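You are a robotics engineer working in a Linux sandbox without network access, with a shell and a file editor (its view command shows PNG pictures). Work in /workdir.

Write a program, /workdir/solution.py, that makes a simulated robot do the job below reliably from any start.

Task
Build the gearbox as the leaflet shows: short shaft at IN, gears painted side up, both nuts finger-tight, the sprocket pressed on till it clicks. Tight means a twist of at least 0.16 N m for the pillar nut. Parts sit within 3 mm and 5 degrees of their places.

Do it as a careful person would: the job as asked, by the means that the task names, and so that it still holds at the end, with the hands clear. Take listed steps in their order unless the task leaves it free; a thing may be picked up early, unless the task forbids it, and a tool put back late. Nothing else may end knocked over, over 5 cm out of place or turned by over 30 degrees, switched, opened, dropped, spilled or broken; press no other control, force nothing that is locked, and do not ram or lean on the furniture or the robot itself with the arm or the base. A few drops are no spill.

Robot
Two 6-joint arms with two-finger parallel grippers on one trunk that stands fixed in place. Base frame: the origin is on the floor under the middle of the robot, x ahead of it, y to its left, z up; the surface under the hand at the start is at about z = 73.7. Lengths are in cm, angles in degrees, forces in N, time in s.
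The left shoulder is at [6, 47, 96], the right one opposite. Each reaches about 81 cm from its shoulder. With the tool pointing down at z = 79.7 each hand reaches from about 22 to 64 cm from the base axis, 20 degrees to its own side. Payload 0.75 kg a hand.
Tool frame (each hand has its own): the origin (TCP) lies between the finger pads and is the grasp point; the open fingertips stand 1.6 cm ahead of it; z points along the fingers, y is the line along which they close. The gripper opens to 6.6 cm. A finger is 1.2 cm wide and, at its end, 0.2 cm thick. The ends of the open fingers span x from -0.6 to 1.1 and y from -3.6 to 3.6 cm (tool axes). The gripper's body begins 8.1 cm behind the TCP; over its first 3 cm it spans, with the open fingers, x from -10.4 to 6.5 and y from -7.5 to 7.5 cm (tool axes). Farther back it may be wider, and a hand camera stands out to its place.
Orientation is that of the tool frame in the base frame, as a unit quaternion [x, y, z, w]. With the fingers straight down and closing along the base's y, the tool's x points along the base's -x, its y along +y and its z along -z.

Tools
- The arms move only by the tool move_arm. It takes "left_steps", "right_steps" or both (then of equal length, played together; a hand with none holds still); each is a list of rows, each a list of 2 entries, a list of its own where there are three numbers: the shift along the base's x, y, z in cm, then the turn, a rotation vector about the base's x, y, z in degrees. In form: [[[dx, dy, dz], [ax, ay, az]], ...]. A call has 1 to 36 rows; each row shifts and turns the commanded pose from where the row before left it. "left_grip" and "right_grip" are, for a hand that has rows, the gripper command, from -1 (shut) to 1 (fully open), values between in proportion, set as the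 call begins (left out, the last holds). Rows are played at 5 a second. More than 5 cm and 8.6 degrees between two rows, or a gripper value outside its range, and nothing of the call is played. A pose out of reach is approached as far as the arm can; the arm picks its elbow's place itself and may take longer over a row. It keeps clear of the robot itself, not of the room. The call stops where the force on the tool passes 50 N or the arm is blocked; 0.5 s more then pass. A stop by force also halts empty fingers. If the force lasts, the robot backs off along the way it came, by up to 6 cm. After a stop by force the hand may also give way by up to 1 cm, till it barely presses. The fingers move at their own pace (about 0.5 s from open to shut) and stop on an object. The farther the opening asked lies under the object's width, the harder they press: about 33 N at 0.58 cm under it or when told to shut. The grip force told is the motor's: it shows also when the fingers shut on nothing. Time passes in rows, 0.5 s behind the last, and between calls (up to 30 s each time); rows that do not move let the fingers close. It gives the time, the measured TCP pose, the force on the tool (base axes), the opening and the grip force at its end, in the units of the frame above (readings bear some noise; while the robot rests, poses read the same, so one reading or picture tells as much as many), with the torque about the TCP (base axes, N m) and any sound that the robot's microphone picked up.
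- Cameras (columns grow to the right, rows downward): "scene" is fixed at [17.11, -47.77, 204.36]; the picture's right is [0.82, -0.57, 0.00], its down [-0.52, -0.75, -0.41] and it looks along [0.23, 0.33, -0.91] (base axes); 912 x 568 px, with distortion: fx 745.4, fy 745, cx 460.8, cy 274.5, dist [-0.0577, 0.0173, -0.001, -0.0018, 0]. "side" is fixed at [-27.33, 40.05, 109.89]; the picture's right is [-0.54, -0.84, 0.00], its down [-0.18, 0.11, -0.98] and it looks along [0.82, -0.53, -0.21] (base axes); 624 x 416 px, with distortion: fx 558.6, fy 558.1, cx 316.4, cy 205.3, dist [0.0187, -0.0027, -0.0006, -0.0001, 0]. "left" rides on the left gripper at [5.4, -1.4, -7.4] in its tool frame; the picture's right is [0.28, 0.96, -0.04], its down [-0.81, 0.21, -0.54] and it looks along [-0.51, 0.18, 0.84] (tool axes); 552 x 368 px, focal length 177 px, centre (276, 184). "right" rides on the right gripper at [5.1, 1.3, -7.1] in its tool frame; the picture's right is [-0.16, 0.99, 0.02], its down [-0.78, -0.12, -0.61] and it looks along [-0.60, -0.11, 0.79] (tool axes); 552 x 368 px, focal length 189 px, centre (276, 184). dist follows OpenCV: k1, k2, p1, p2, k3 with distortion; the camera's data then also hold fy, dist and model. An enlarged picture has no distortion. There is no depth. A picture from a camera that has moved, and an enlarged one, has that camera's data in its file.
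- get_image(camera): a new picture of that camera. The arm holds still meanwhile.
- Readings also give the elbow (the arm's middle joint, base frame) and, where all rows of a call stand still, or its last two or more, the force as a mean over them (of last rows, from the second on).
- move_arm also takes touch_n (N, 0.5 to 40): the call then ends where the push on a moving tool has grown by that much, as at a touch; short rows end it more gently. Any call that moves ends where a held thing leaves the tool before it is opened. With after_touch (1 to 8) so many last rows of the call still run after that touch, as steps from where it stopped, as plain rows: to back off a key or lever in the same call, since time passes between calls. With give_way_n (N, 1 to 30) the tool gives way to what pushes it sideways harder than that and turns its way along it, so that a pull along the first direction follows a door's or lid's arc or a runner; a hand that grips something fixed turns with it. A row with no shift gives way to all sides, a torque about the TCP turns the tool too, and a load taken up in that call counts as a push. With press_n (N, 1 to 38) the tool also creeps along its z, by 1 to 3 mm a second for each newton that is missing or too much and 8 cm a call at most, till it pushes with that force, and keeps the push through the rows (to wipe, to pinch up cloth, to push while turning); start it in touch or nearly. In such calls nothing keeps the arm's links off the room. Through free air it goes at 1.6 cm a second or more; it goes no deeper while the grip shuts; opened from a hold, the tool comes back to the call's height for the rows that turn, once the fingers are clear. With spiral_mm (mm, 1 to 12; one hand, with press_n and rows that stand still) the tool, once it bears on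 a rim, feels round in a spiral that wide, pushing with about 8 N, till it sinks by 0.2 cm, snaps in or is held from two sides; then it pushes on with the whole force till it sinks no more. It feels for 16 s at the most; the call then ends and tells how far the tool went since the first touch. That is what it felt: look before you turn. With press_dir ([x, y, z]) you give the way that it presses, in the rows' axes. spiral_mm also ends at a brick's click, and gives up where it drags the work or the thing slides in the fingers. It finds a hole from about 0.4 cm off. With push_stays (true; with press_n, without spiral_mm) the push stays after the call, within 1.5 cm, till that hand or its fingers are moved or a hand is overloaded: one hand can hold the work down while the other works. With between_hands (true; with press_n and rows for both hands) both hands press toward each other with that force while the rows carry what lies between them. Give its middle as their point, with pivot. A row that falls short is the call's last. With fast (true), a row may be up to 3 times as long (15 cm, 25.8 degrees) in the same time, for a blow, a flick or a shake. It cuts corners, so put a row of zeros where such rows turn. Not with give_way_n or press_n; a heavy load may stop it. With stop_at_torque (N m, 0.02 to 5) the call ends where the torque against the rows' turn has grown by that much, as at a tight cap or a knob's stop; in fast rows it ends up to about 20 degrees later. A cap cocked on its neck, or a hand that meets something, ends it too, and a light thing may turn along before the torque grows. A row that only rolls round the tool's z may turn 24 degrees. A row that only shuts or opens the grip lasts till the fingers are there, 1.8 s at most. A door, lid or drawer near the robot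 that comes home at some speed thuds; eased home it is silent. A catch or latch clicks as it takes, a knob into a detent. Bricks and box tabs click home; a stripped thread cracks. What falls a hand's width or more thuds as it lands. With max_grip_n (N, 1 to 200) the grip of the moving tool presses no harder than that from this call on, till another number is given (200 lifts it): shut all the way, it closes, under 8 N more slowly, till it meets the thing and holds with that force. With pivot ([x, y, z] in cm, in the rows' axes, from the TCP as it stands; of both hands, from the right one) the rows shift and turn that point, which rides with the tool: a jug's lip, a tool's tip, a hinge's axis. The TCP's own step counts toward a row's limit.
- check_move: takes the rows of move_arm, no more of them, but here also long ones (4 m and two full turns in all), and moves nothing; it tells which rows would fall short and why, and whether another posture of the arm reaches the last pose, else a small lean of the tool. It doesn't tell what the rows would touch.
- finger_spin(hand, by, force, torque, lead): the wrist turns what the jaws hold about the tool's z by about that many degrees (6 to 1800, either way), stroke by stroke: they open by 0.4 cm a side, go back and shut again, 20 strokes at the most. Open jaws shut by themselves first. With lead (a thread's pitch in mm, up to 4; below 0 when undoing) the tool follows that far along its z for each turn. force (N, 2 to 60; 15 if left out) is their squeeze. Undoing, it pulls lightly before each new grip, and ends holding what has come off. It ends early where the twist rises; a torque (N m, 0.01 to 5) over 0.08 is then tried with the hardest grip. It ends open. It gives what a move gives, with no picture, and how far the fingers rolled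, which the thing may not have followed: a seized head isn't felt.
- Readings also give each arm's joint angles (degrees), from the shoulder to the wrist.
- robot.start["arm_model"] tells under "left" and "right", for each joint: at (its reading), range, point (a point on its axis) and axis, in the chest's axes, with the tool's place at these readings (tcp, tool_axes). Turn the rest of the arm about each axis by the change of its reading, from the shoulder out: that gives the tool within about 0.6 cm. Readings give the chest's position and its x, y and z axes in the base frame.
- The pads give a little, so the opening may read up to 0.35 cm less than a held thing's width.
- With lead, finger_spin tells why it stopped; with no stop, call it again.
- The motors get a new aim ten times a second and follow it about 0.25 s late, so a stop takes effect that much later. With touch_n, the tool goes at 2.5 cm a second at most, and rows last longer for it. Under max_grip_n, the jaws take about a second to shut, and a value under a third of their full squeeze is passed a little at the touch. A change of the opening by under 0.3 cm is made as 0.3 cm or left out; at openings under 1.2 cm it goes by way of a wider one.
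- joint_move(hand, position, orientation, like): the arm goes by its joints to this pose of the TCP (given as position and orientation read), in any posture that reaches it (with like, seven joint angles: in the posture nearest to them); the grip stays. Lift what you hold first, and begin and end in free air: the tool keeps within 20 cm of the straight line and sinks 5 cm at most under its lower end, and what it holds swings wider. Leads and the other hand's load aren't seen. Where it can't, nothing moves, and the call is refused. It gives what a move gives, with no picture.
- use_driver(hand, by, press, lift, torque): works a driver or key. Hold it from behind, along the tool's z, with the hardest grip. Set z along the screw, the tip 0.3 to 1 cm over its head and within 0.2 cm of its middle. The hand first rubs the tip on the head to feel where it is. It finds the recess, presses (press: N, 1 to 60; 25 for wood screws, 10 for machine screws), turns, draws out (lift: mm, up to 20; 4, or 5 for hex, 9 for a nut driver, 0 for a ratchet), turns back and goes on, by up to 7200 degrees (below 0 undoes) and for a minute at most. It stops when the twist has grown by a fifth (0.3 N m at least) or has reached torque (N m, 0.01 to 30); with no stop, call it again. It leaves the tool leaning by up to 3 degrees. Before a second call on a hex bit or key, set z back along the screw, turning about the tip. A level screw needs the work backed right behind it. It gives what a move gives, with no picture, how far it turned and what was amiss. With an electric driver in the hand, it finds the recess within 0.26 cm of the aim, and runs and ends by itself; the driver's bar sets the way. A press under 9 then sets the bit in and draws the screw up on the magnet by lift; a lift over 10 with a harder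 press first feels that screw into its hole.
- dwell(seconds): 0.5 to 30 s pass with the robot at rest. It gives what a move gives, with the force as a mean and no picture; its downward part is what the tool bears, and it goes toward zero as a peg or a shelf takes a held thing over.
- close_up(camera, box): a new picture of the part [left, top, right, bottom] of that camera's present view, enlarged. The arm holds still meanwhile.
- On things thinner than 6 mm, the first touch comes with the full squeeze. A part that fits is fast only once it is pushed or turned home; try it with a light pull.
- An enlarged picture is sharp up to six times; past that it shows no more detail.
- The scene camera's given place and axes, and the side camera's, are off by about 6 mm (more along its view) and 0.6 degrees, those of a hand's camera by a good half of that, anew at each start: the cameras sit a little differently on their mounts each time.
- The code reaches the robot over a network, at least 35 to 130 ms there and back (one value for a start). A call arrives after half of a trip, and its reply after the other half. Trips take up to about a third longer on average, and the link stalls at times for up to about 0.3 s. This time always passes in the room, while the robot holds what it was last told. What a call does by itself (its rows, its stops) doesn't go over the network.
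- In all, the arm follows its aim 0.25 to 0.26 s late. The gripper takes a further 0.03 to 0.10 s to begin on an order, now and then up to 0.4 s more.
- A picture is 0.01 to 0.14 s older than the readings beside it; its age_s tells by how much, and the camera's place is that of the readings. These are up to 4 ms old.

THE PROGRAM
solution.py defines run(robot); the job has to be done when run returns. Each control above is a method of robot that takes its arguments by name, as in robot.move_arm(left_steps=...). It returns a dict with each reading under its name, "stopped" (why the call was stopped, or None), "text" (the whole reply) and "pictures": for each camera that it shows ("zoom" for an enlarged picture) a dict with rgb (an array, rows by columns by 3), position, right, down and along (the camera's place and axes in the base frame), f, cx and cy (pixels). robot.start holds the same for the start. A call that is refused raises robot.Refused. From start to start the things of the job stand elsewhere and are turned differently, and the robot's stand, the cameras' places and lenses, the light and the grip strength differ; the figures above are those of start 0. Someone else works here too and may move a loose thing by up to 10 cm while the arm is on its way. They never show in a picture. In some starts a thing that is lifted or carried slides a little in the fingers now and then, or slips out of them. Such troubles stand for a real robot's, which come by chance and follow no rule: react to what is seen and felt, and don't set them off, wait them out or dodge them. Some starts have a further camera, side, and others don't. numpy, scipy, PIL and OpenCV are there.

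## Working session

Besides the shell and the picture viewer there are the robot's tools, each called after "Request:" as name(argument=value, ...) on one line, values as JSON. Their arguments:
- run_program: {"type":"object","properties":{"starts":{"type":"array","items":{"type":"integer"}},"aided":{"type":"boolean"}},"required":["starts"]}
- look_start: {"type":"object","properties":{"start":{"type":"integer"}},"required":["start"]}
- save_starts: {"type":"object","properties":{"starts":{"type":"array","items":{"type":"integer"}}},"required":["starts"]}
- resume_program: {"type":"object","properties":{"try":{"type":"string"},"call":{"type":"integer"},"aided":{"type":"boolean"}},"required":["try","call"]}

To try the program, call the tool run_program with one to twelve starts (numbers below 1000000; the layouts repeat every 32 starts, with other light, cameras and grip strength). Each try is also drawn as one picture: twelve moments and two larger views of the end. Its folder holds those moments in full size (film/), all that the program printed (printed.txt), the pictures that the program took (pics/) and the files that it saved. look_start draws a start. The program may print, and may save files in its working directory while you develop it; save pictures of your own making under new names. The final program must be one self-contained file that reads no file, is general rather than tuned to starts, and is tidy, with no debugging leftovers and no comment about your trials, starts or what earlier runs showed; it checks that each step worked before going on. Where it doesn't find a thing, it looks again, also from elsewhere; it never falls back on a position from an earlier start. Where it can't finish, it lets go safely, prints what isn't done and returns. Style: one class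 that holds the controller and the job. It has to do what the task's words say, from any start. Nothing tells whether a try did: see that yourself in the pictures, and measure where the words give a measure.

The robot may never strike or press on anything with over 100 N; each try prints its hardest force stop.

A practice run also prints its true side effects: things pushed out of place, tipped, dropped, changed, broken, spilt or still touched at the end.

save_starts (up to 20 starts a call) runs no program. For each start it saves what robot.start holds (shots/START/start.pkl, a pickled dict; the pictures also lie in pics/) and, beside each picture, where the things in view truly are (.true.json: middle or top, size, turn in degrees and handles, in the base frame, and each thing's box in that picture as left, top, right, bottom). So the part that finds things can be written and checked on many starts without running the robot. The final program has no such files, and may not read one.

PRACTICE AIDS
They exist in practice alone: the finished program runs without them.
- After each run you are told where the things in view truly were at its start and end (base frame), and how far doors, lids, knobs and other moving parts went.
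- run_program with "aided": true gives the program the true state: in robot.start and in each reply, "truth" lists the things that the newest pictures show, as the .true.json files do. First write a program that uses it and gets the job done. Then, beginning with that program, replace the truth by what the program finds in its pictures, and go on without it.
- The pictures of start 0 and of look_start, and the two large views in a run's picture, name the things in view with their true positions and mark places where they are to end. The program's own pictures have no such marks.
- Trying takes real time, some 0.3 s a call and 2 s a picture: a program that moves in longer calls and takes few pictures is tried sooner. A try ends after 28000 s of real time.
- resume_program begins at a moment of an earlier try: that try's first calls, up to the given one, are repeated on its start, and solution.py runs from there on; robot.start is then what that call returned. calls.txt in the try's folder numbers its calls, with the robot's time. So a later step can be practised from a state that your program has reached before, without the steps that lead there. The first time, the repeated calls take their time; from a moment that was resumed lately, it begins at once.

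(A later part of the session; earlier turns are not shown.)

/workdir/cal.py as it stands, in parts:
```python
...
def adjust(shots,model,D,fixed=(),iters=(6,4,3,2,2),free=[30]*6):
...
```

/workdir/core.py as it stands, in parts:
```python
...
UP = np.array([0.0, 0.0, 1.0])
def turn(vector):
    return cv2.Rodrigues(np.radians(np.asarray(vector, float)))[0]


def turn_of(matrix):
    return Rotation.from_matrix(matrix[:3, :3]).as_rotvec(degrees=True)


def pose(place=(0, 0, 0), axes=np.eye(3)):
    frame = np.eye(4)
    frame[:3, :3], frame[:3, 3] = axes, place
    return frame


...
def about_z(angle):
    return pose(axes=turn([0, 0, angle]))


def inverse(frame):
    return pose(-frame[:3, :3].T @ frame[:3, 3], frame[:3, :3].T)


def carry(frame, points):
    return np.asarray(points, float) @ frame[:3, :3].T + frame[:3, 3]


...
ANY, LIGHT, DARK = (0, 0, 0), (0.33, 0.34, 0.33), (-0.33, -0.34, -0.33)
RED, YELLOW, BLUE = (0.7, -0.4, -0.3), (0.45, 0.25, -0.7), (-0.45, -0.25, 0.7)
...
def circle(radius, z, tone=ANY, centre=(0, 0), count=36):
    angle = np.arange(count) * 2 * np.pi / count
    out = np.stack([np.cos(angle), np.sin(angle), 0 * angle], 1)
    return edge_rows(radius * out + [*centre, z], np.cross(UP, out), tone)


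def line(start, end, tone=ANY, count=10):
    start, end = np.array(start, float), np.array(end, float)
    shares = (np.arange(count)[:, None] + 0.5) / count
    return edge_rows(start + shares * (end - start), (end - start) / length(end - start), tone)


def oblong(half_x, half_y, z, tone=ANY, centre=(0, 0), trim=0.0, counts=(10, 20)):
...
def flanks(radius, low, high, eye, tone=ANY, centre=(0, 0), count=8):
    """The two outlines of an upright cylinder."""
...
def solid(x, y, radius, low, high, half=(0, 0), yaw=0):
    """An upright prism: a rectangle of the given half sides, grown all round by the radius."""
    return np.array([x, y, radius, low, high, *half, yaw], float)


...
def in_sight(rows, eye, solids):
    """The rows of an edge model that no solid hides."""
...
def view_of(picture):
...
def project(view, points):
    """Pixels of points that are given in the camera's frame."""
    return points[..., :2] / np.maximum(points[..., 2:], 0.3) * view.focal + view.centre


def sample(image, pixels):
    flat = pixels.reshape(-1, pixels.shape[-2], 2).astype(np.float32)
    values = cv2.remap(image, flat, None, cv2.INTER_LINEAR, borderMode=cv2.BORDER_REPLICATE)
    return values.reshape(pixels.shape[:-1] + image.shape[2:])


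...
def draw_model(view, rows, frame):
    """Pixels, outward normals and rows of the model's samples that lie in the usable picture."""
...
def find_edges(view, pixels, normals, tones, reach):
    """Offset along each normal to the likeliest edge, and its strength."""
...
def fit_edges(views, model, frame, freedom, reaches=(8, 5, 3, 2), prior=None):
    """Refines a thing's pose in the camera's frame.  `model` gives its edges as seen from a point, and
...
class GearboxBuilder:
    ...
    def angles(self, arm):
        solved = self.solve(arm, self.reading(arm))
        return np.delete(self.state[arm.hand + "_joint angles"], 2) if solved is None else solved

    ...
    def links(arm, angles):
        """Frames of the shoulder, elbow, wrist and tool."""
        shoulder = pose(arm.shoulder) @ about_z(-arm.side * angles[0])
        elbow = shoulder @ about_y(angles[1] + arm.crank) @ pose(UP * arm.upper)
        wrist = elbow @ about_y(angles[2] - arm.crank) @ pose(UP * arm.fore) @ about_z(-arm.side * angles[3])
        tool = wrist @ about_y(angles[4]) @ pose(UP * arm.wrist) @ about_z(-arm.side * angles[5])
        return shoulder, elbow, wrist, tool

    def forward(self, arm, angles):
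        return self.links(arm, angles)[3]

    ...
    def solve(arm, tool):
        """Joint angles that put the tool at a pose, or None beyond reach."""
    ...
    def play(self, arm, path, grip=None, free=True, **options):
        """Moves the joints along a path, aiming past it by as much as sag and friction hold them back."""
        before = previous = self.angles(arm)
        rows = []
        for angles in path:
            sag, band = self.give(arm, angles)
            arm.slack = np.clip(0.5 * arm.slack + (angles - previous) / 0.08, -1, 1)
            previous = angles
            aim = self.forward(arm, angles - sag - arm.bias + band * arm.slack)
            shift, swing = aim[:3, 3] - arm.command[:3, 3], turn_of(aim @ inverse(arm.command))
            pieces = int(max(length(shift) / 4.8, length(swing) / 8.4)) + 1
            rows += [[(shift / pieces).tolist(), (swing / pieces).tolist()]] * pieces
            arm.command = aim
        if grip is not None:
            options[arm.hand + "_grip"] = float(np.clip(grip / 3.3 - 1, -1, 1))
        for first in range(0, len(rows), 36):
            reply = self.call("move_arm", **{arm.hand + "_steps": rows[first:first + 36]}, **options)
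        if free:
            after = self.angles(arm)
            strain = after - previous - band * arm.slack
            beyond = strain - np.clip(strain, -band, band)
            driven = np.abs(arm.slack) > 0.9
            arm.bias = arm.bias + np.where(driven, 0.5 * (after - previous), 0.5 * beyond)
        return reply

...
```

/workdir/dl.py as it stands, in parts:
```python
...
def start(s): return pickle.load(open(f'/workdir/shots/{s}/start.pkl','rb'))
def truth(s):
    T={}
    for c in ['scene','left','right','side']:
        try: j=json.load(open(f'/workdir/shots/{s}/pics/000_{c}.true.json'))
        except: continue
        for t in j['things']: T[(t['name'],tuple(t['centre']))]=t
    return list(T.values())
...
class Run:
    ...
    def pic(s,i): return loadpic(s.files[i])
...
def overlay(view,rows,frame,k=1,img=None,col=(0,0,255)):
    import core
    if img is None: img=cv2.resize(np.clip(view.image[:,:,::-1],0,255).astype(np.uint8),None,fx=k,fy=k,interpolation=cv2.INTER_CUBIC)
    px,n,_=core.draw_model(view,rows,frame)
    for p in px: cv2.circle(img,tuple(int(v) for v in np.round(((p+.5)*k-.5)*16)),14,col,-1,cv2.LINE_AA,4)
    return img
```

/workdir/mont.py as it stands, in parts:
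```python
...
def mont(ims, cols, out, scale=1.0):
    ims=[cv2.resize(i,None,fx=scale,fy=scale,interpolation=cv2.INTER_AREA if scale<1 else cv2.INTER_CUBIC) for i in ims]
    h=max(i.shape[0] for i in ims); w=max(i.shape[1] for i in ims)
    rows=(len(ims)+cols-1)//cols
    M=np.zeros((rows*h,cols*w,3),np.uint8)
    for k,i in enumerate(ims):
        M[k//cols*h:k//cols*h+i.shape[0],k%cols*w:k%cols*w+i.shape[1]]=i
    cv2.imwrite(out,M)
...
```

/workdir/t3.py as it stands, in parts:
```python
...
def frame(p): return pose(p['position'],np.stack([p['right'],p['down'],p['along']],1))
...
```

View /workdir/tmp/a.png

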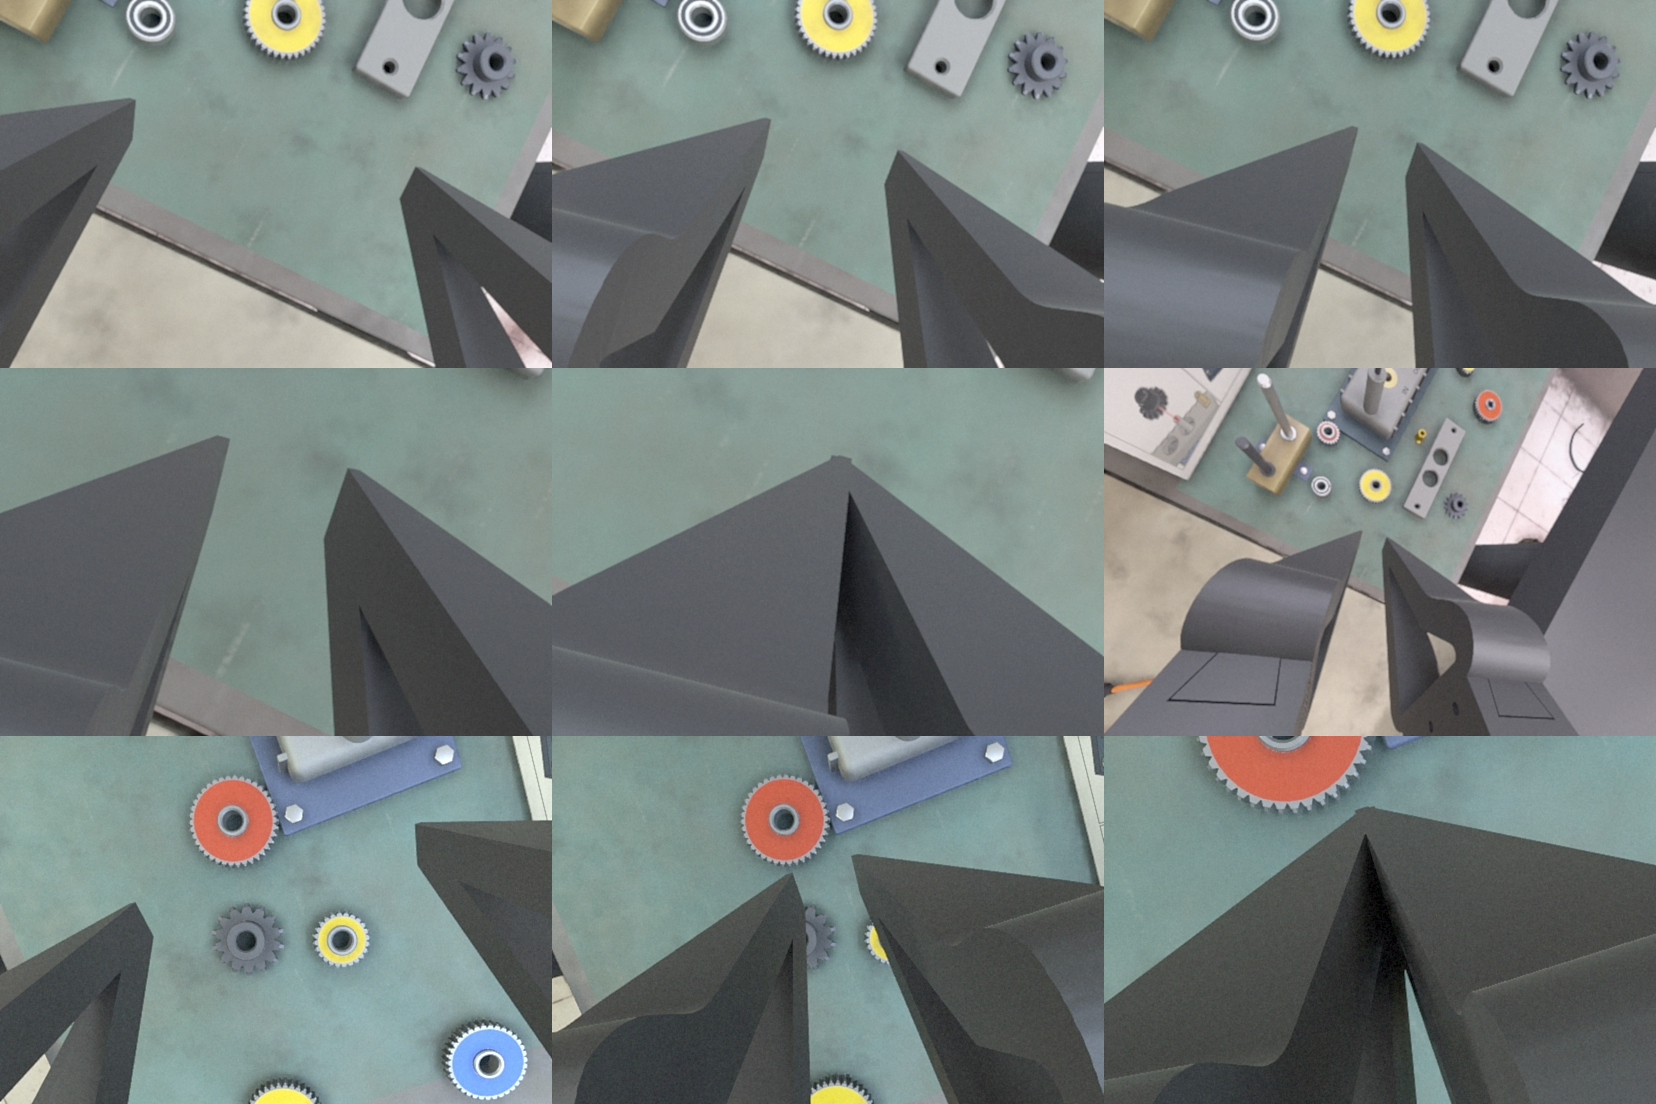

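```bash
cd /workdir && cat > t5.py <<'EOF'
from cal import *
D=dict(nx=.35,fx=-.35,tz=1.6,ti=-.08,to=.1,ax=.35,ao=.42,bx=.35,bi=.07)
def model(D,w,eye):
    d=Record(**D); R=[]; L=2.5
    for s in(1,-1):
        A=np.array([d.nx+d.ax*L,s*(w+d.to+d.ao*L),d.tz-L]); B=np.array([d.nx,s*(w+d.to),d.tz]); C=np.array([d.nx,s*(w+d.ti),d.tz]); E=np.array([d.fx,s*(w+d.ti),d.tz]); G=np.array([d.fx-d.bx*L,s*(w+d.ti+d.bi*L),d.tz-L]); N=np.array([d.nx+d.ax*L,s*(w+d.ti+d.bi*L),d.tz-L])
        segs=[(A,B,16),(B,C,1)]+([(C,E,5),(E,G,16)] if s*eye[1]<w+.2 else [(C,N,16)] if s*eye[1]>w+1.0 else [])
        for a,b,n in segs: R.append(line(*((a,b) if s>0 else (b,a)),DARK,n))
    return np.vstack(R)
cams=[]
for st in (0,1,5,8,10,14,18):
    r=Run('runs/009_start%d'%st)
    for h,o in(('left',0),('right',13)):
        vs=[]
        for i in (1,3,5,9):
            e=r.pe[o+i]['state']; v=view_of(r.pic(o+i)); v.w=(6.6,4.8,3.0,1.4)[len(vs)]/2; vs.append(v)
            T=pose(e[h+'_position'],Rotation.from_quat(e[h+'_orientation']).as_matrix())
        F=inverse(v.frame)@T; cams.append([vs,F,F.copy(),(st,h,[r.pe[o+i]['state'][h+'_opening'] for i in(1,3,5,9,12)],r.pe[o+12]['state'][h+'_grip_force'])])
        for v,i in zip(vs,(1,3,5,9)): v.w=r.pe[o+i]['state'][h+'_opening']/2
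keys=[k for k in D]
for it,reach in enumerate((40,30,20,15,10,8,6,4,3,2,2,2)):
    n=len(keys); H=np.zeros((n+6*len(cams),)*2); g=np.zeros(len(H)); allr=[]
    for si,(views,F,F0,_) in enumerate(cams):
        eye=inverse(F)[:3,3]
        for v in views[:2 if it<4 else 4]:
            rows=model(D,v.w,eye); rows=np.c_[rows,np.arange(len(rows))]
            dP=np.array([(model({**D,k:D[k]+1e-5},v.w,eye)[:,:3]-rows[:,:3])/1e-5 for k in keys])
            px,nm,seen=draw_model(v,rows,F)
            off,s=find_edges(v,px,nm,seen[:,6:9],reach); P=carry(F,seen[:,:3]); side=nm*v.focal/P[:,2:]
            way=np.column_stack([side,-(side*P[:,:2]).sum(1)/P[:,2]])@F[:3,:3]
            J=np.zeros((len(seen),len(H))); J[:,:n]=np.einsum('knj,nj->nk',dP[:,seen[:,-1].astype(int)],way)*(it>1)
            J[:,n+6*si:n+6*si+6]=np.hstack([way,np.radians(np.cross(seen[:,:3],way))])
            w=s**2/(s**2+60)/(1+(off/(.6*reach))**2)**2/(reach/2)**2
            H+=J.T*w@J; g+=J.T@(w*off); allr+=list(off[s>5])
        dr=inverse(F0)@F; dr=np.r_[dr[:3,3],turn_of(dr)]; pull=1/np.square([.3,.3,.3,.3,.3,.3]); sl=slice(n+6*si,n+6*si+6)
        H[sl,sl]+=np.diag(pull); g[sl]-=pull*dr
    H[:n,:n]+=np.eye(n)*10
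    x=np.linalg.solve(H,g)
    for k,d in zip(keys,x): D[k]+=d
    for si,s in enumerate(cams): d=x[n+6*si:n+6*si+6]; s[1]=s[1]@pose(d[:3],turn(d[3:]))
    sd=np.sqrt(np.diag(np.linalg.inv(H)))
    print('median res',np.median(np.abs(allr)).round(2),' '.join('%s=%.3f(%.0f)'%(k,D[k],e*1000) for k,e in zip(keys,sd)))
for vs,F,F0,t in cams:
    dr=inverse(F0)@F; dc=F@inverse(F0); print(t,dr[:3,3],turn_of(dr),dc[:3,3])
mont([overlay(c[0][j],model(D,c[0][j].w,inverse(c[1])[:3,3]),c[1],1) for c,j in((cams[0],0),(cams[3],1),(cams[7],2),(cams[8],3))],2,'tmp/a.png')
pickle.dump({t[:2]:inverse(F) for _,F,_,t in cams},open('tmp/mounts.pkl','wb'))
EOF
python3 t5.py
```

```text
median res 9.97 nx=0.350(316) fx=-0.350(316) tz=1.600(316) ti=-0.080(316) to=0.100(316) ax=0.350(316) ao=0.420(316) bx=0.350(316) bi=0.070(316)
median res 2.7 nx=0.350(316) fx=-0.350(316) tz=1.600(316) ti=-0.080(316) to=0.100(316) ax=0.350(316) ao=0.420(316) bx=0.350(316) bi=0.070(316)
median res 1.82 nx=0.750(96) fx=-0.213(104) tz=1.622(138) ti=-0.013(39) to=0.219(166) ax=0.191(31) ao=0.536(131) bx=0.360(50) bi=0.098(20)
median res 0.52 nx=0.810(88) fx=-0.180(94) tz=1.606(119) ti=-0.018(32) to=0.171(79) ax=0.177(29) ao=0.492(82) bx=0.360(38) bi=0.100(16)
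median res 0.29 nx=0.816(77) fx=-0.181(78) tz=1.620(82) ti=-0.014(7) to=0.154(19) ax=0.190(9) ao=0.461(18) bx=0.357(18) bi=0.100(6)
median res 0.19 nx=0.814(76) fx=-0.183(77) tz=1.626(80) ti=-0.013(5) to=0.154(14) ax=0.192(6) ao=0.458(13) bx=0.356(14) bi=0.099(5)
median res 0.17 nx=0.813(76) fx=-0.184(76) tz=1.630(79) ti=-0.012(4) to=0.155(11) ax=0.193(5) ao=0.455(10) bx=0.354(11) bi=0.098(4)
median res 0.16 nx=0.811(76) fx=-0.185(76) tz=1.632(79) ti=-0.012(3) to=0.156(7) ax=0.194(4) ao=0.453(7) bx=0.353(8) bi=0.098(3)
median res 0.15 nx=0.810(76) fx=-0.185(76) tz=1.633(78) ti=-0.011(2) to=0.157(6) ax=0.195(3) ao=0.451(6) bx=0.353(6) bi=0.098(2)
median res 0.14 nx=0.810(76) fx=-0.185(76) tz=1.633(78) ti=-0.011(1) to=0.159(4) ax=0.195(2) ao=0.450(4) bx=0.352(4) bi=0.098(1)
median res 0.13 nx=0.809(76) fx=-0.186(76) tz=1.633(78) ti=-0.011(1) to=0.160(4) ax=0.196(2) ao=0.449(4) bx=0.352(4) bi=0.098(1)
median res 0.13 nx=0.809(76) fx=-0.186(76) tz=1.634(78) ti=-0.011(1) to=0.160(4) ax=0.196(2) ao=0.448(4) bx=0.353(4) bi=0.098(1)
(0, 'left', [6.59, 4.8, 3.01, 1.41, 0.0], 25.5) [ 0.15 -0.1  -0.02] [-0.08 -0.22  0.05] [-0.05 -0.17 -0.11]
(0, 'right', [6.59, 4.8, 3.01, 1.41, 0.0], 26.3) [-0.24 -0.12  0.39] [ 0.03 -0.27 -0.25] [-0.09 -0.08  0.47]
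(1, 'left', [6.6, 4.8, 3.0, 1.4, 0.0], 26.0) [-0.16  0.23  0.04] [-0.22 -0.12  0.15] [0.19 0.11 0.14]
(1, 'right', [6.6, 4.8, 3.0, 1.4, 0.0], 25.5) [ 0.2  -0.14 -0.1 ] [-0.12 -0.11 -0.15] [-0.22 -0.08 -0.17]
(5, 'left', [6.59, 4.81, 3.0, 1.41, 0.0], 26.1) [-0.13  0.12 -0.1 ] [-0.5  -0.25  0.2 ] [0.05 0.13 0.  ]
(5, 'right', [6.59, 4.81, 3.0, 1.41, 0.0], 25.7) [ 0.46  0.01 -0.47] [ 0.08  0.05 -0.39] [-0.1  -0.11 -0.64]
(8, 'left', [6.61, 4.79, 3.0, 1.41, 0.0], 23.7) [0.11 0.04 0.22] [-0.11 -0.01  0.06] [ 0.08 -0.2   0.13]
(8, 'right', [6.61, 4.79, 3.0, 1.41, 0.0], 23.6) [0.24 0.15 0.1 ] [-0.03 -0.14 -0.31] [ 0.05 -0.3  -0.06]
(10, 'left', [6.59, 4.8, 3.01, 1.41, 0.0], 25.6) [-0.43 -0.13  0.39] [-0.24  0.16  0.4 ] [-0.22  0.07  0.55]
(10, 'right', [6.59, 4.8, 3.01, 1.41, 0.0], 26.0) [ 0.18  0.04 -0.68] [-0.26  0.14 -0.03] [-0.01  0.32 -0.64]
(14, 'left', [6.6, 4.8, 3.0, 1.41, 0.0], 26.2) [-0.12 -0.03  0.23] [ 0.04  0.11 -0.16] [-0.09 -0.03  0.25]
(14, 'right', [6.6, 4.8, 3.0, 1.41, 0.0], 25.9) [ 0.01 -0.09  0.36] [0.18 0.15 0.12] [-0.09 -0.15  0.31]
(18, 'left', [6.6, 4.79, 2.99, 1.39, 0.0], 24.3) [ 0.03 -0.19 -0.24] [-0.3  -0.07 -0.21] [-0.23  0.06 -0.25]
(18, 'right', [6.6, 4.79, 2.99, 1.39, 0.0], 23.1) [-0.29 -0.19 -0.12] [ 0.5   0.17 -0.24] [-0.05  0.35  0.08]
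```

View /workdir/tmp/a.png

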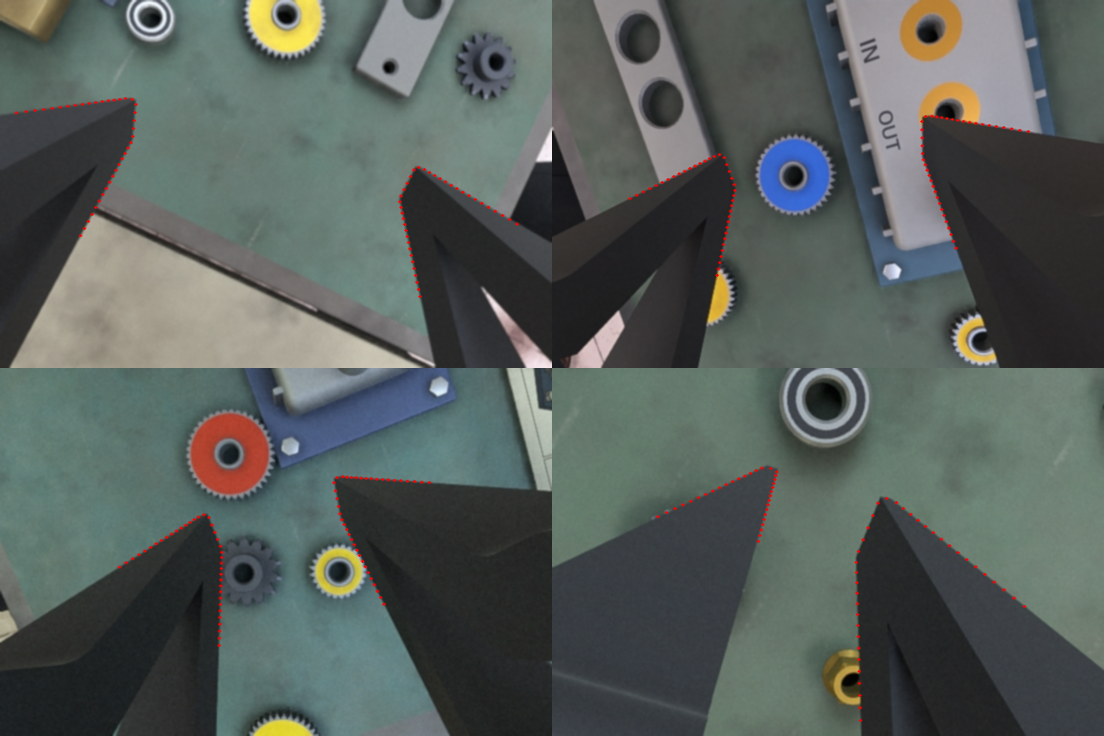

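```bash
cd /workdir
cat > t6.py <<'EOF'
from cal import *
names=['short shaft','long shaft','small red gear','large red gear','small yellow gear','large yellow gear','small blue gear','large blue gear','ball bearing','bearing plate','pillar nut','chain sprocket']
S={n:[] for n in names}; sc=[]
for s in range(20):
    T=truth(s); pl=[t for t in T if t['name']=='bearing plate']
    if not pl: continue
    k=pl[0]['size'][0]/16.2; sc.append((s,round(k,3)))
    for n in names:
        c=[t for t in T if t['name']==n]
        if c: S[n].append(np.r_[np.array(c[0]['size'])/k,k])
print(sc)
for n in names:
    A=np.array(S[n]); print(n,(A[:,:3]-.05/A[:,3:]).max(0).round(3),(A[:,:3]+.05/A[:,3:]).min(0).round(3))
EOF
python3 t6.py
```

```text
[(0, 1.0), (1, 1.056), (2, 1.012), (3, 1.062), (4, 1.025), (5, 1.056), (6, 1.012), (7, 1.062), (8, 1.012), (9, 1.0), (10, 1.056), (11, 1.0), (12, 0.994), (13, 1.056), (14, 1.031), (15, 1.043), (16, 1.049), (17, 1.056), (18, 0.994), (19, 1.031)]
short shaft [1.77 1.77 7.95] [1.79 1.79 7.95]
long shaft [1.77 1.77 9.46] [1.79 1.79 9.45]
small red gear [2.85 2.85 1.32] [2.85 2.85 1.33]
large red gear [4.95 4.95 1.32] [4.95 4.95 1.33]
small yellow gear [3.11 3.11 1.32] [3.11 3.11 1.33]
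large yellow gear [4.69 4.69 1.32] [4.69 4.69 1.33]
small blue gear [3.21 3.21 1.32] [3.25 3.25 1.33]
large blue gear [4.55 4.55 1.32] [4.55 4.55 1.33]
ball bearing [2.62 2.62 1.22] [2.64 2.64 1.24]
bearing plate [16.15  3.95  1.12] [16.25  3.95  1.14]
pillar nut [1.6  1.6  1.32] [1.6  1.6  1.33]
chain sprocket [4.25 4.25 1.41] [4.24 4.24 1.42]
```

```bash
cd /workdir
cat > t7.py <<'EOF'
from cal import *
K=1.0565
D=dict(bx=5.436,by=10.628,bz=.548,hx=4.502,hy=9.705,hz=.878,hr=.485,ax=3.952,ay=8.319,ae=2.575,az=3.023,rp=2.365,rx=4.434,rz=2.596,rw=.177,sy=1.989,rr=1.403,rc=.678,py=7.0,pr=1.03,pz=7.822,sr=.353,sz=10.008,st=.373)
D={k:v*K for k,v in D.items()}; D['py']=7.4; D['az']=3.2
def model(D,eye):
    d=Record(**D); R=[oblong(d.bx,d.by,d.bz,ANY,trim=.3),oblong(d.ax,d.ay,d.ae,LIGHT,trim=.8)]
    S=[solid(0,0,.5,0,d.ae,(d.ax-.5,d.ay-.5))]
    for a in(1,-1):
        for b in(1,-1): R+=[circle(d.hr,d.hz,LIGHT,(a*d.hx,b*d.hy),12)]
        R+=[circle(d.rr,d.az,YELLOW,(0,a*d.sy)),circle(d.rc,d.az,BLUE,(0,a*d.sy),16),circle(d.pr,d.pz,ANY,(0,a*d.py),24),flanks(d.pr,d.az,d.pz,eye,ANY,(0,a*d.py)),flanks(d.sr,d.pz,d.pz+1.8,eye,DARK,(0,a*d.py)),circle(d.st,d.sz,ANY,(0,a*d.py),12)]
        S+=[solid(0,a*d.py,d.pr,d.az,d.pz),solid(0,a*d.py,d.sr,d.pz,d.sz-.1)]
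        for k in range(-3,4):
            y=k*d.rp
            R+=[line((a*d.rx,y-a*.1,d.rz),(a*d.rx,y+a*.1,d.rz),LIGHT,1),line((a*4.3,y-a*d.rw,d.rz),(a*4.55,y-a*d.rw,d.rz),LIGHT,1),line((a*4.55,y+a*d.rw,d.rz),(a*4.3,y+a*d.rw,d.rz),LIGHT,1)]
    return np.vstack(R),S
def M(eye): R,S=model(D,eye); return in_sight(R,eye,S)
HC={0:(52.9,-2.0),1:(48.2,-20.9),5:(44.7,-1.1),8:(50.1,-9),10:(48.9,3.1),14:(53.8,2.3),18:(52.2,-.8)}
mounts=pickle.load(open('tmp/mounts.pkl','rb'))
def fmask(v,mount,w):
    F=inverse(mount); v.usable[:]=1
    for s in(1,-1):
        for P in ([[x0+xs*L,s*(w+y0+ys*L),1.634-L] for L in(0,6) for x0,xs in((.809,.196),(-.186,-.353)) for y0,ys in((-.011,.098),(.16,.448))],[[x,s*(w+y),z] for x in(-2.5,3.2) for y in(.3,2.8) for z in(-3,-5.5)]):
            px=project(v,carry(F,P)); h=cv2.convexHull(np.round(px).astype(np.int32)); cv2.fillConvexPoly(v.usable,h,0); cv2.polylines(v.usable,[h],True,0,7)
if __name__=='__main__':
    out={}
    for st in HC:
        r=Run('007' if st==0 else 'runs/008_start%d'%st); T=r.start['truth']; sh=[t for t in T if 'shaft' in t['name']][0]; pl=[t for t in T if t['name']=='bearing plate'][0]; s=pl['size'][0]/17.2
        Hw=pose([*HC[st],pl['foot_top_z'][0]])@about_z(sh['yaw']+90); shots=[]; E={}
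        for i,e in enumerate(r.pe):
            if e['name']!='get_image' or e['tag']=='scene': continue
            h=e['tag'][1]; vs=[view_of(r.pic(j)) for j in(i,i+1,i+2)]
            for v in vs: fmask(v,mounts[st,h],3.3)
            best=None; rng=np.random.default_rng(0)
            for k in range(40):
                F=inverse(vs[0].frame@E.get(h,np.eye(4))@pose(rng.normal(0,.3,3)*(k>0),turn(rng.normal(0,3,3)*(k>0))))@Hw; F[:3,3]/=s
                f=fit_edges(vs[:1],M,F,[2,2,2,5,5,5],(10,8,5,3,2))
                if best is None or f.support>best.support: best=f
                if best.support>.6: break
            ok=best.support>.55 and best.count>250
            if ok:
                f=fit_edges(vs,M,best.frame,[2,2,2,5,5,5],(4,3,2)); F=f.frame.copy(); F[:3,3]*=s; E[h]=inverse(vs[0].frame)@Hw@inverse(F); shots.append([vs,f.frame,i])
            print('%d:%.2f/%d/%d'%(i,best.support,best.count,k),end=' ')
        print(); sh2=[a[:2] for a in shots]; D2=dict(D); print(st,round(s,3),end=' '); adjust(sh2,model,D2,('py','az'),(4,3,2,2,2))
        out[st]=(s,Hw,{a[2]:b[1] for a,b in zip(shots,sh2)},D2)
    pickle.dump(out,open('tmp/hfits.pkl','wb'))
    print({k:(round(np.mean([o[3][k] for o in out.values()]),3),round(np.std([o[3][k] for o in out.values()]),3)) for k in D})
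EOF
python3 t7.py 2>&1 | sed 's/np.float64//g; s/([0-9]*)//g'
```

```text
14:0.92/419/0 17:0.91/432/0 20:0.86/431/0 23:0.80/404/0 26:0.83/393/0 29:0.86/408/0 32:0.85/302/0 35:0.82/311/0 38:0.81/259/0 41:0.85/279/0 44:0.79/135/0 47:0.96/417/0 50:0.94/427/0 53:0.94/332/0 56:0.93/138/0 59:0.76/193/0 62:0.83/305/0 65:1.00/40/0 68:0.97/143/0 71:0.86/347/0 
0 0.942 median res 0.26 bx=5.749 by=11.239 bz=0.576 hx=4.758 hy=10.258 hz=0.940 hr=0.514 ax=4.176 ay=8.790 ae=2.732 rp=2.500 rx=4.686 rz=2.752 rw=0.187 sy=2.102 rr=1.483 rc=0.718 pr=1.090 pz=8.276 sr=0.372 sz=10.586 st=0.396
13:0.74/374/37 16:0.75/166/0 19:0.90/148/0 22:0.35/20/39 25:0.92/426/1 28:0.93/430/0 31:0.94/318/0 34:0.85/356/0 37:0.87/163/0 40:0.75/40/2 43:0.80/298/0 46:1.00/14/2 49:0.91/154/2 52:0.92/343/0 55:0.89/385/0 58:0.94/298/0 61:0.80/157/0 64:0.84/237/0 
1 0.994 median res 0.25 bx=5.700 by=11.195 bz=0.485 hx=4.757 hy=10.252 hz=0.948 hr=0.507 ax=4.159 ay=8.779 ae=2.769 rp=2.501 rx=4.678 rz=2.746 rw=0.182 sy=2.101 rr=1.485 rc=0.716 pr=1.092 pz=8.283 sr=0.375 sz=10.598 st=0.403
13:0.91/418/2 16:0.91/421/0 19:0.88/367/0 22:0.86/353/0 25:0.85/348/0 28:0.89/240/0 31:0.92/338/0 34:0.77/62/0 37:0.91/137/0 40:0.85/80/0 43:0.83/123/0 46:0.90/419/0 49:0.91/430/0 52:0.93/339/0 55:0.95/292/0 58:0.70/83/1 61:0.85/20/0 64:0.97/29/4 67:0.90/297/0 70:0.95/273/0 
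5 0.994 median res 0.2 bx=5.700 by=11.213 bz=0.509 hx=4.756 hy=10.257 hz=0.957 hr=0.511 ax=4.169 ay=8.792 ae=2.738 rp=2.501 rx=4.684 rz=2.750 rw=0.180 sy=2.102 rr=1.487 rc=0.723 pr=1.094 pz=8.280 sr=0.380 sz=10.588 st=0.399
16:0.92/433/0 19:0.94/437/0 22:0.91/417/0 25:0.83/347/0 28:0.86/364/0 31:0.80/134/0 34:0.80/109/0 37:0.87/290/0 40:0.84/43/0 43:0.92/343/0 46:0.05/19/39 49:0.93/430/1 52:0.94/432/0 55:0.95/349/0 58:0.89/284/0 61:0.71/34/0 64:0.87/157/0 67:0.91/23/0 70:0.23/22/39 73:0.90/156/0 
8 0.953 median res 0.24 bx=5.703 by=11.211 bz=0.514 hx=4.768 hy=10.269 hz=0.956 hr=0.511 ax=4.163 ay=8.794 ae=2.797 rp=2.503 rx=4.689 rz=2.762 rw=0.183 sy=2.105 rr=1.487 rc=0.724 pr=1.091 pz=8.317 sr=0.380 sz=10.644 st=0.396
11:0.94/406/2 14:0.94/421/0 17:0.96/369/0 20:0.82/344/0 23:0.83/360/0 26:0.76/217/0 29:0.91/325/0 32:0.62/53/8 35:0.80/222/0 38:0.91/197/0 41:0.77/52/11 44:0.49/413/39 47:0.96/409/5 50:0.94/299/0 53:0.66/47/2 56:0.71/176/17 59:0.84/131/0 62:0.92/242/0 65:0.94/235/0 68:0.00/0/39 
10 0.994 median res 0.21 bx=5.705 by=11.209 bz=0.503 hx=4.761 hy=10.265 hz=0.941 hr=0.508 ax=4.175 ay=8.789 ae=2.735 rp=2.502 rx=4.684 rz=2.757 rw=0.181 sy=2.103 rr=1.488 rc=0.724 pr=1.093 pz=8.296 sr=0.381 sz=10.596 st=0.398
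14:0.91/395/2 17:0.92/418/0 20:0.91/325/0 23:0.83/372/0 26:0.86/350/0 29:0.87/362/0 32:0.77/128/0 35:0.95/103/0 38:0.41/17/39 41:0.87/312/0 44:0.82/159/0 47:0.94/387/19 50:0.95/416/0 53:0.96/398/0 56:0.97/238/0 59:0.94/266/0 62:0.89/316/0 65:0.86/85/1 68:0.82/164/0 71:0.87/255/0 
14 0.971 median res 0.2 bx=5.702 by=11.200 bz=0.503 hx=4.761 hy=10.258 hz=0.948 hr=0.506 ax=4.178 ay=8.798 ae=2.725 rp=2.502 rx=4.685 rz=2.754 rw=0.179 sy=2.103 rr=1.489 rc=0.721 pr=1.094 pz=8.288 sr=0.377 sz=10.601 st=0.398
14:0.92/421/0 17:0.91/429/0 20:0.89/430/0 23:0.85/356/0 26:0.86/338/0 29:0.79/95/3 32:0.86/358/0 35:0.90/136/0 38:0.85/320/0 41:0.94/163/0 44:0.81/124/0 47:0.91/421/1 50:0.92/433/0 53:0.89/404/0 56:0.95/38/3 59:0.91/200/0 62:0.88/149/0 65:0.81/329/0 68:0.83/81/0 71:0.85/136/0 
18 0.936 median res 0.24 bx=5.694 by=11.185 bz=0.526 hx=4.748 hy=10.241 hz=0.973 hr=0.509 ax=4.178 ay=8.789 ae=2.721 rp=2.499 rx=4.681 rz=2.765 rw=0.184 sy=2.102 rr=1.481 rc=0.716 pr=1.091 pz=8.271 sr=0.373 sz=10.559 st=0.399
{'bx': ((5.708), (0.017)), 'by': ((11.207), (0.016)), 'bz': ((0.517), (0.027)), 'hx': ((4.758), (0.006)), 'hy': ((10.257), (0.008)), 'hz': ((0.952), (0.011)), 'hr': ((0.509), (0.002)), 'ax': ((4.171), (0.007)), 'ay': ((8.79), (0.005)), 'ae': ((2.745), (0.026)), 'az': ((3.2), (0.0)), 'rp': ((2.501), (0.001)), 'rx': ((4.684), (0.003)), 'rz': ((2.755), (0.006)), 'rw': ((0.182), (0.002)), 'sy': ((2.103), (0.001)), 'rr': ((1.485), (0.003)), 'rc': ((0.72), (0.003)), 'py': ((7.4), (0.0)), 'pr': ((1.092), (0.001)), 'pz': ((8.287), (0.014)), 'sr': ((0.377), (0.003)), 'sz': ((10.596), (0.023)), 'st': ((0.399), (0.002))}
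```

```bash
cd /workdir
cat > t8.py <<'EOF'
from cal import *
from scipy.optimize import least_squares
import sys
H=pickle.load(open('tmp/hfits.pkl','rb')); mounts=pickle.load(open('tmp/mounts.pkl','rb'))
def loads(g,arm,q):
    sh,el,wr,to=g.links(arm,q); p=sh[:3,1]
    u,f,h=(np.cross(UP,b[:3,3]-a[:3,3]) for a,b in((sh,el),(el,wr),(wr,to)))
    return np.array([0,(u+.7*f+.22*h)@p/50,(f+.32*h)@p/32,-arm.side*h@wr[:3,2]/20,h@wr[:3,1]/20,0])
for st,(s,Hw,fits,_) in H.items():
    r=Run('007' if st==0 else 'runs/008_start%d'%st); g=GearboxBuilder(Record(start=r.start)); obs=[]
    for i,F in fits.items():
        e=r.pe[i]; h=e['tag'][1]; g.state=e['state']; a=g.arms[h]; q=g.angles(a)
        j=e['n']-1; prev=[x for x in r.log[:j] if x['name']=='move_arm']; g.state=prev[-3]['state']; q0=g.angles(a)
        obs.append((a,q,F,loads(g,a,q),np.sign(q-q0)))
    def res(x,obs,reg=True):
        R=[]; W=pose(Hw[:3,3]+x[:3])@about_z(x[3])@pose(axes=Hw[:3,:3])
        for a,q,F,L,sg in obs:
            p=x[5:23] if a.side>0 else x[23:41]; F=F.copy(); F[:3,3]*=s+x[4]
            Tt=W@inverse(F)@inverse(mounts[st,a.hand]); Tp=g.forward(a,q+p[:6]+p[6:12]*L+p[12:]*sg)
            R+=[(Tt[:3,3]-Tp[:3,3])/.05,turn_of(Tt@inverse(Tp))/.25]
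        if reg: R+=[x[:5]/[.5,.5,.05,1,.03],x[5:]/np.tile([2]*6+[2]*6+[float(sys.argv[1])]*6,2)]
        return np.concatenate(R)
    o=least_squares(res,np.zeros(41),args=(obs,)); x=o.x; R=res(x,obs,False).reshape(-1,6)*np.repeat([.05,.25],3)
    print(st,len(obs),x[:4],'ds %.4f'%x[4],'rms',R.std(0)); print('  ',x[5:23]); print('  ',x[23:])
EOF
python3 t8.py 0.001; python3 t8.py 0.5 | head -9
```

```text
0 15 [ 0.3  -0.26 -0.    0.46] ds 0.0018 rms [0.03 0.03 0.03 0.09 0.1  0.09]
   [-1.32 -0.49  0.68  3.41 -0.16 -0.87  0.    0.42 -0.95 -1.37 -0.32  0.    0.   -0.    0.    0.   -0.    0.  ]
   [-0.28 -0.36 -0.19  0.2  -0.55  0.9   0.    0.36  0.18  0.36 -0.47  0.   -0.   -0.    0.   -0.   -0.   -0.  ]
1 9 [ 0.2   1.43 -0.01 -0.32] ds -0.0014 rms [0.04 0.02 0.06 0.07 0.19 0.05]
   [ 0.13  0.17 -0.48  0.52 -0.02  2.59  0.    0.18 -0.5  -0.18 -0.01 -0.   -0.    0.    0.    0.    0.   -0.  ]
   [-0.07  0.17 -0.96 -0.82  0.34  0.71  0.   -0.52  1.51 -0.48 -0.17 -0.    0.   -0.   -0.    0.   -0.   -0.  ]
5 12 [-0.97  0.28 -0.02  0.49] ds 0.0001 rms [0.02 0.01 0.02 0.08 0.09 0.06]
   [ 0.12  0.08  0.09 -2.23  1.92  1.17 -0.    0.43 -0.86  0.02  0.41  0.   -0.   -0.    0.    0.   -0.   -0.  ]
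   [ 0.91  0.09 -0.1  -1.58 -0.5   1.88  0.    0.3  -0.36 -0.59 -0.2  -0.   -0.   -0.    0.   -0.    0.    0.  ]
8 11 [ 0.39  0.52 -0.01  0.07] ds 0.0025 rms [0.01 0.03 0.05 0.07 0.1  0.11]
   [-0.51 -0.47 -0.65  1.84  1.02 -2.15 -0.    0.09  1.07  0.46  0.1   0.   -0.    0.   -0.   -0.   -0.   -0.  ]
   [ 0.94  0.14 -0.12 -2.56  1.57 -0.66 -0.    0.02 -0.09  1.   -0.41  0.    0.    0.   -0.   -0.   -0.    0.  ]
10 8 [-0.52 -1.73 -0.01  0.09] ds -0.0066 rms [0.04 0.02 0.05 0.09 0.09 0.08]
   [ 1.1  -0.51 -0.55 -2.26 -2.74  0.01  0.    0.32  1.55  1.09 -0.64  0.   -0.   -0.    0.   -0.   -0.   -0.  ]
   [ 0.17  0.99 -0.98 -1.91  2.74 -0.08 -0.    1.   -2.02  0.52 -0.46 -0.   -0.   -0.   -0.    0.   -0.    0.  ]
14 13 [-1.73  0.64 -0.02  0.32] ds 0.0002 rms [0.03 0.03 0.04 0.1  0.1  0.08]
   [ 0.47 -0.65  1.09 -2.94  0.72  3.13 -0.    0.74 -1.05 -0.64  0.63 -0.   -0.   -0.    0.   -0.    0.    0.  ]
   [ 0.91  0.11  0.39 -1.13 -0.6   1.42  0.    0.03 -0.73  0.03 -0.12 -0.    0.   -0.   -0.   -0.   -0.   -0.  ]
18 11 [-0.89  0.7   0.   -0.23] ds 0.0023 rms [0.04 0.03 0.07 0.17 0.11 0.11]
   [-1.3  -0.67  0.38  4.03  3.02  2.21 -0.    0.57 -0.63 -0.14  0.36 -0.   -0.    0.   -0.   -0.   -0.   -0.  ]
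   [-0.86 -0.63  0.36  2.09  1.72  0.13 -0.   -0.31  0.94 -0.49  1.15  0.    0.   -0.    0.   -0.   -0.   -0.  ]
0 15 [ 0.33 -0.25  0.    0.49] ds 0.0018 rms [0.02 0.02 0.02 0.1  0.1  0.09]
   [-1.34 -0.5   0.78  3.43 -0.13 -0.83 -0.    0.46 -1.11 -1.16 -0.4  -0.   -0.   -0.02 -0.02  0.03 -0.03  0.04]
   [-0.32 -0.02 -0.45  0.28 -0.66  0.81 -0.    0.13  0.21  0.49  0.42 -0.   -0.03 -0.01  0.02 -0.08 -0.04 -0.18]
1 9 [ 0.25  1.4  -0.   -0.2 ] ds -0.0010 rms [0.02 0.02 0.05 0.07 0.18 0.06]
   [ 0.15  0.15 -0.46  0.41 -0.06  2.6  -0.    0.16 -0.48 -0.14 -0.03  0.   -0.01  0.01  0.03  0.03  0.   -0.16]
   [-0.14  0.3  -1.49 -0.79  0.56  0.57  0.   -0.62  1.98 -0.37 -0.69 -0.    0.03 -0.03 -0.03 -0.04 -0.13 -0.07]
5 12 [-0.94  0.3  -0.01  0.56] ds -0.0003 rms [0.02 0.01 0.02 0.08 0.08 0.07]
   [ 0.1   0.03  0.23 -2.19  1.78  1.22  0.    0.49 -1.    0.23  0.69 -0.   -0.02 -0.    0.01  0.03 -0.02 -0.01]
   [ 0.89  0.16 -0.26 -1.6  -0.42  1.84  0.    0.33 -0.36 -0.72 -0.12  0.    0.   -0.    0.02 -0.05  0.01  0.03]
```

```bash
cd /workdir
cat > t9.py <<'EOF'
from cal import *
from scipy.optimize import least_squares
import t7
H=pickle.load(open('tmp/hfits.pkl','rb')); mounts=pickle.load(open('tmp/mounts.pkl','rb'))
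def loads(g,arm,q):
    sh,el,wr,to=g.links(arm,q); p=sh[:3,1]
    u,f,h=(np.cross(UP,b[:3,3]-a[:3,3]) for a,b in((sh,el),(el,wr),(wr,to)))
    return np.array([0,(u+.7*f+.22*h)@p/50,(f+.32*h)@p/32,-arm.side*h@wr[:3,2]/20,h@wr[:3,1]/20,0])
out={}
for st,(s,Hw,fits,_) in H.items():
    r=Run('007' if st==0 else 'runs/008_start%d'%st); g=GearboxBuilder(Record(start=r.start)); obs=[]
    for i,F in fits.items():
        e=r.pe[i]; h=e['tag'][1]; g.state=e['state']; a=g.arms[h]; q=g.angles(a); obs.append((a,q,F,loads(g,a,q)))
    def res(x,obs,reg=True):
        R=[]; W=pose(Hw[:3,3]+x[:3])@about_z(x[3])@pose(axes=Hw[:3,:3])
        for a,q,F,L in obs:
            p=x[5:17] if a.side>0 else x[17:29]; F=F.copy(); F[:3,3]*=s+x[4]
            Tt=W@inverse(F)@inverse(mounts[st,a.hand]); Tp=g.forward(a,q+p[:6]+p[6:12]*L)
            R+=[(Tt[:3,3]-Tp[:3,3])/.04,turn_of(Tt@inverse(Tp))/.15]
        if reg: R+=[x[:5]/[5,5,.05,1,.03],x[5:]/np.tile([.8]*3+[2.2]*3+[.5]*6,2)]
        return np.concatenate(R)
    o=least_squares(res,np.zeros(29),args=(obs,)); x=o.x; R=res(x,obs,False).reshape(-1,6)*np.repeat([.04,.15],3)
    W=pose(Hw[:3,3]+x[:3])@about_z(x[3])@pose(axes=Hw[:3,:3]); cams={}
    print(st,W[:3,3],'rms',R.std(0),x[11:17],x[23:])
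    for i,e in enumerate(r.pe):
        if e['name']!='get_image' or e['tag']=='scene': continue
        g.state=e['state']; a=g.arms[e['tag'][1]]; q=g.angles(a); p=x[5:17] if a.side>0 else x[17:29]
        cams[i]=g.forward(a,q+p[:6]+p[6:]*loads(g,a,q))@mounts[st,a.hand]
    out[st]=(s+x[4],W,cams)
pickle.dump(out,open('tmp/cams.pkl','wb'))
EOF
python3 t9.py
cat > t10.py <<'EOF'
from cal import *
C=pickle.load(open('tmp/cams.pkl','rb'))
st=0; r=Run('007'); s,W,cams=C[st]; ims=[]
for i,z in((29,1.3),(56,1.3),(35,1.3),(41,1.4),(44,1.5),(71,1.4)):
    v=view_of(r.pic(i+2)); c=np.array(r.pe[i]['tag'][2]); c[2]=W[2,3]
    F=inverse(cams[i])@pose(c); F[:3,3]/=s
    rad={29:.9,56:.9,35:1.3,41:.4,71:.4,44:.7}[i]
    f=fit_edges([v],lambda e:circle(rad,z),F,[1,1,.001,.001,.001,.001],(14,10,6,4)); print(r.pe[i]['tag'],(inverse(F)@f.frame)[:3,3],inverse(F)[:3,3])
    u=np.arange(-260,260)/ (160 if i in(41,71,35,29) else 90); X,Y=np.meshgrid(u,-u); im=sample(v.image,project(v,carry(f.frame,np.stack([X,Y,0*X+z],-1))))[:,:,::-1].clip(0,255)
    im=np.ascontiguousarray((255*(im/255)**.8).astype(np.uint8))
    for k in range(-30,31):
        p=int(round(260+k*.1/(u[1]-u[0]))); cv2.line(im,(p,260-(8 if k%5==0 else 3)),(p,260+(8 if k%10==0 else 0)),(255,0,255),1)
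    ims.append(im)
mont(ims,3,'tmp/a.png')
EOF
python3 t10.py
```

```text
0 [53.17 -2.23 73.69] rms [0.03 0.03 0.03 0.08 0.09 0.09] [-0.    0.11 -0.22 -0.17 -0.1  -0.  ] [-0.    0.26  0.1   0.06 -0.16  0.  ]
1 [ 48.39 -19.34  74.29] rms [0.04 0.02 0.06 0.05 0.19 0.05] [ 0.   -0.05 -0.01 -0.01 -0.01 -0.  ] [ 0.   -0.15  0.45 -0.33  0.    0.  ]
5 [43.59 -0.76 73.88] rms [0.02 0.02 0.02 0.07 0.07 0.06] [-0.    0.19 -0.15 -0.05  0.06 -0.  ] [-0.    0.18 -0.07 -0.25 -0.07  0.  ]
8 [50.55 -8.44 73.88] rms [0.01 0.03 0.05 0.06 0.1  0.11] [-0.    0.22  0.3   0.4   0.    0.  ] [ 0.   -0.   -0.23  0.1  -0.13  0.  ]
10 [48.06  0.83 74.28] rms [0.03 0.02 0.06 0.07 0.07 0.08] [-0.    0.46  0.29  0.16 -0.09  0.  ] [-0.    0.12 -0.08  0.02 -0.03  0.  ]
14 [52.01  2.95 74.17] rms [0.03 0.03 0.04 0.1  0.1  0.07] [ 0.    0.28  0.02 -0.35  0.31  0.  ] [-0.   -0.12 -0.24  0.04 -0.08  0.  ]
18 [51.35 -0.01 73.71] rms [0.04 0.04 0.07 0.15 0.1  0.12] [ 0.    0.35 -0.05  0.15  0.05  0.  ] [ 0.   -0.13  0.31 -0.03  0.13  0.  ]
('small red gear', 'left', [55.0, 10.4, 74.4]) [-0.1   0.04 -0.  ] [ 2.18  1.28 22.91]
('large red gear', 'right', [38.1, -11.3, 74.4]) [ 0.12 -0.02 -0.  ] [ 1.87 -0.52 22.75]
('ball bearing', 'left', [51.4, 17.2, 74.4]) [ 0.    0.01 -0.  ] [ 2.02  1.43 22.77]
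('pillar nut', 'left', [44.4, 1.1, 74.4]) [ 0.09 -0.04  0.  ] [ 2.57  0.79 22.92]
('chain sprocket', 'left', [33.0, 6.0, 74.4]) [-0.06  0.06  0.  ] [ 2.57  0.47 22.93]
('pillar nut', 'right', [59.9, -16.9, 74.4]) [ 0.09 -0.04  0.  ] [ 1.67 -1.06 22.54]
```

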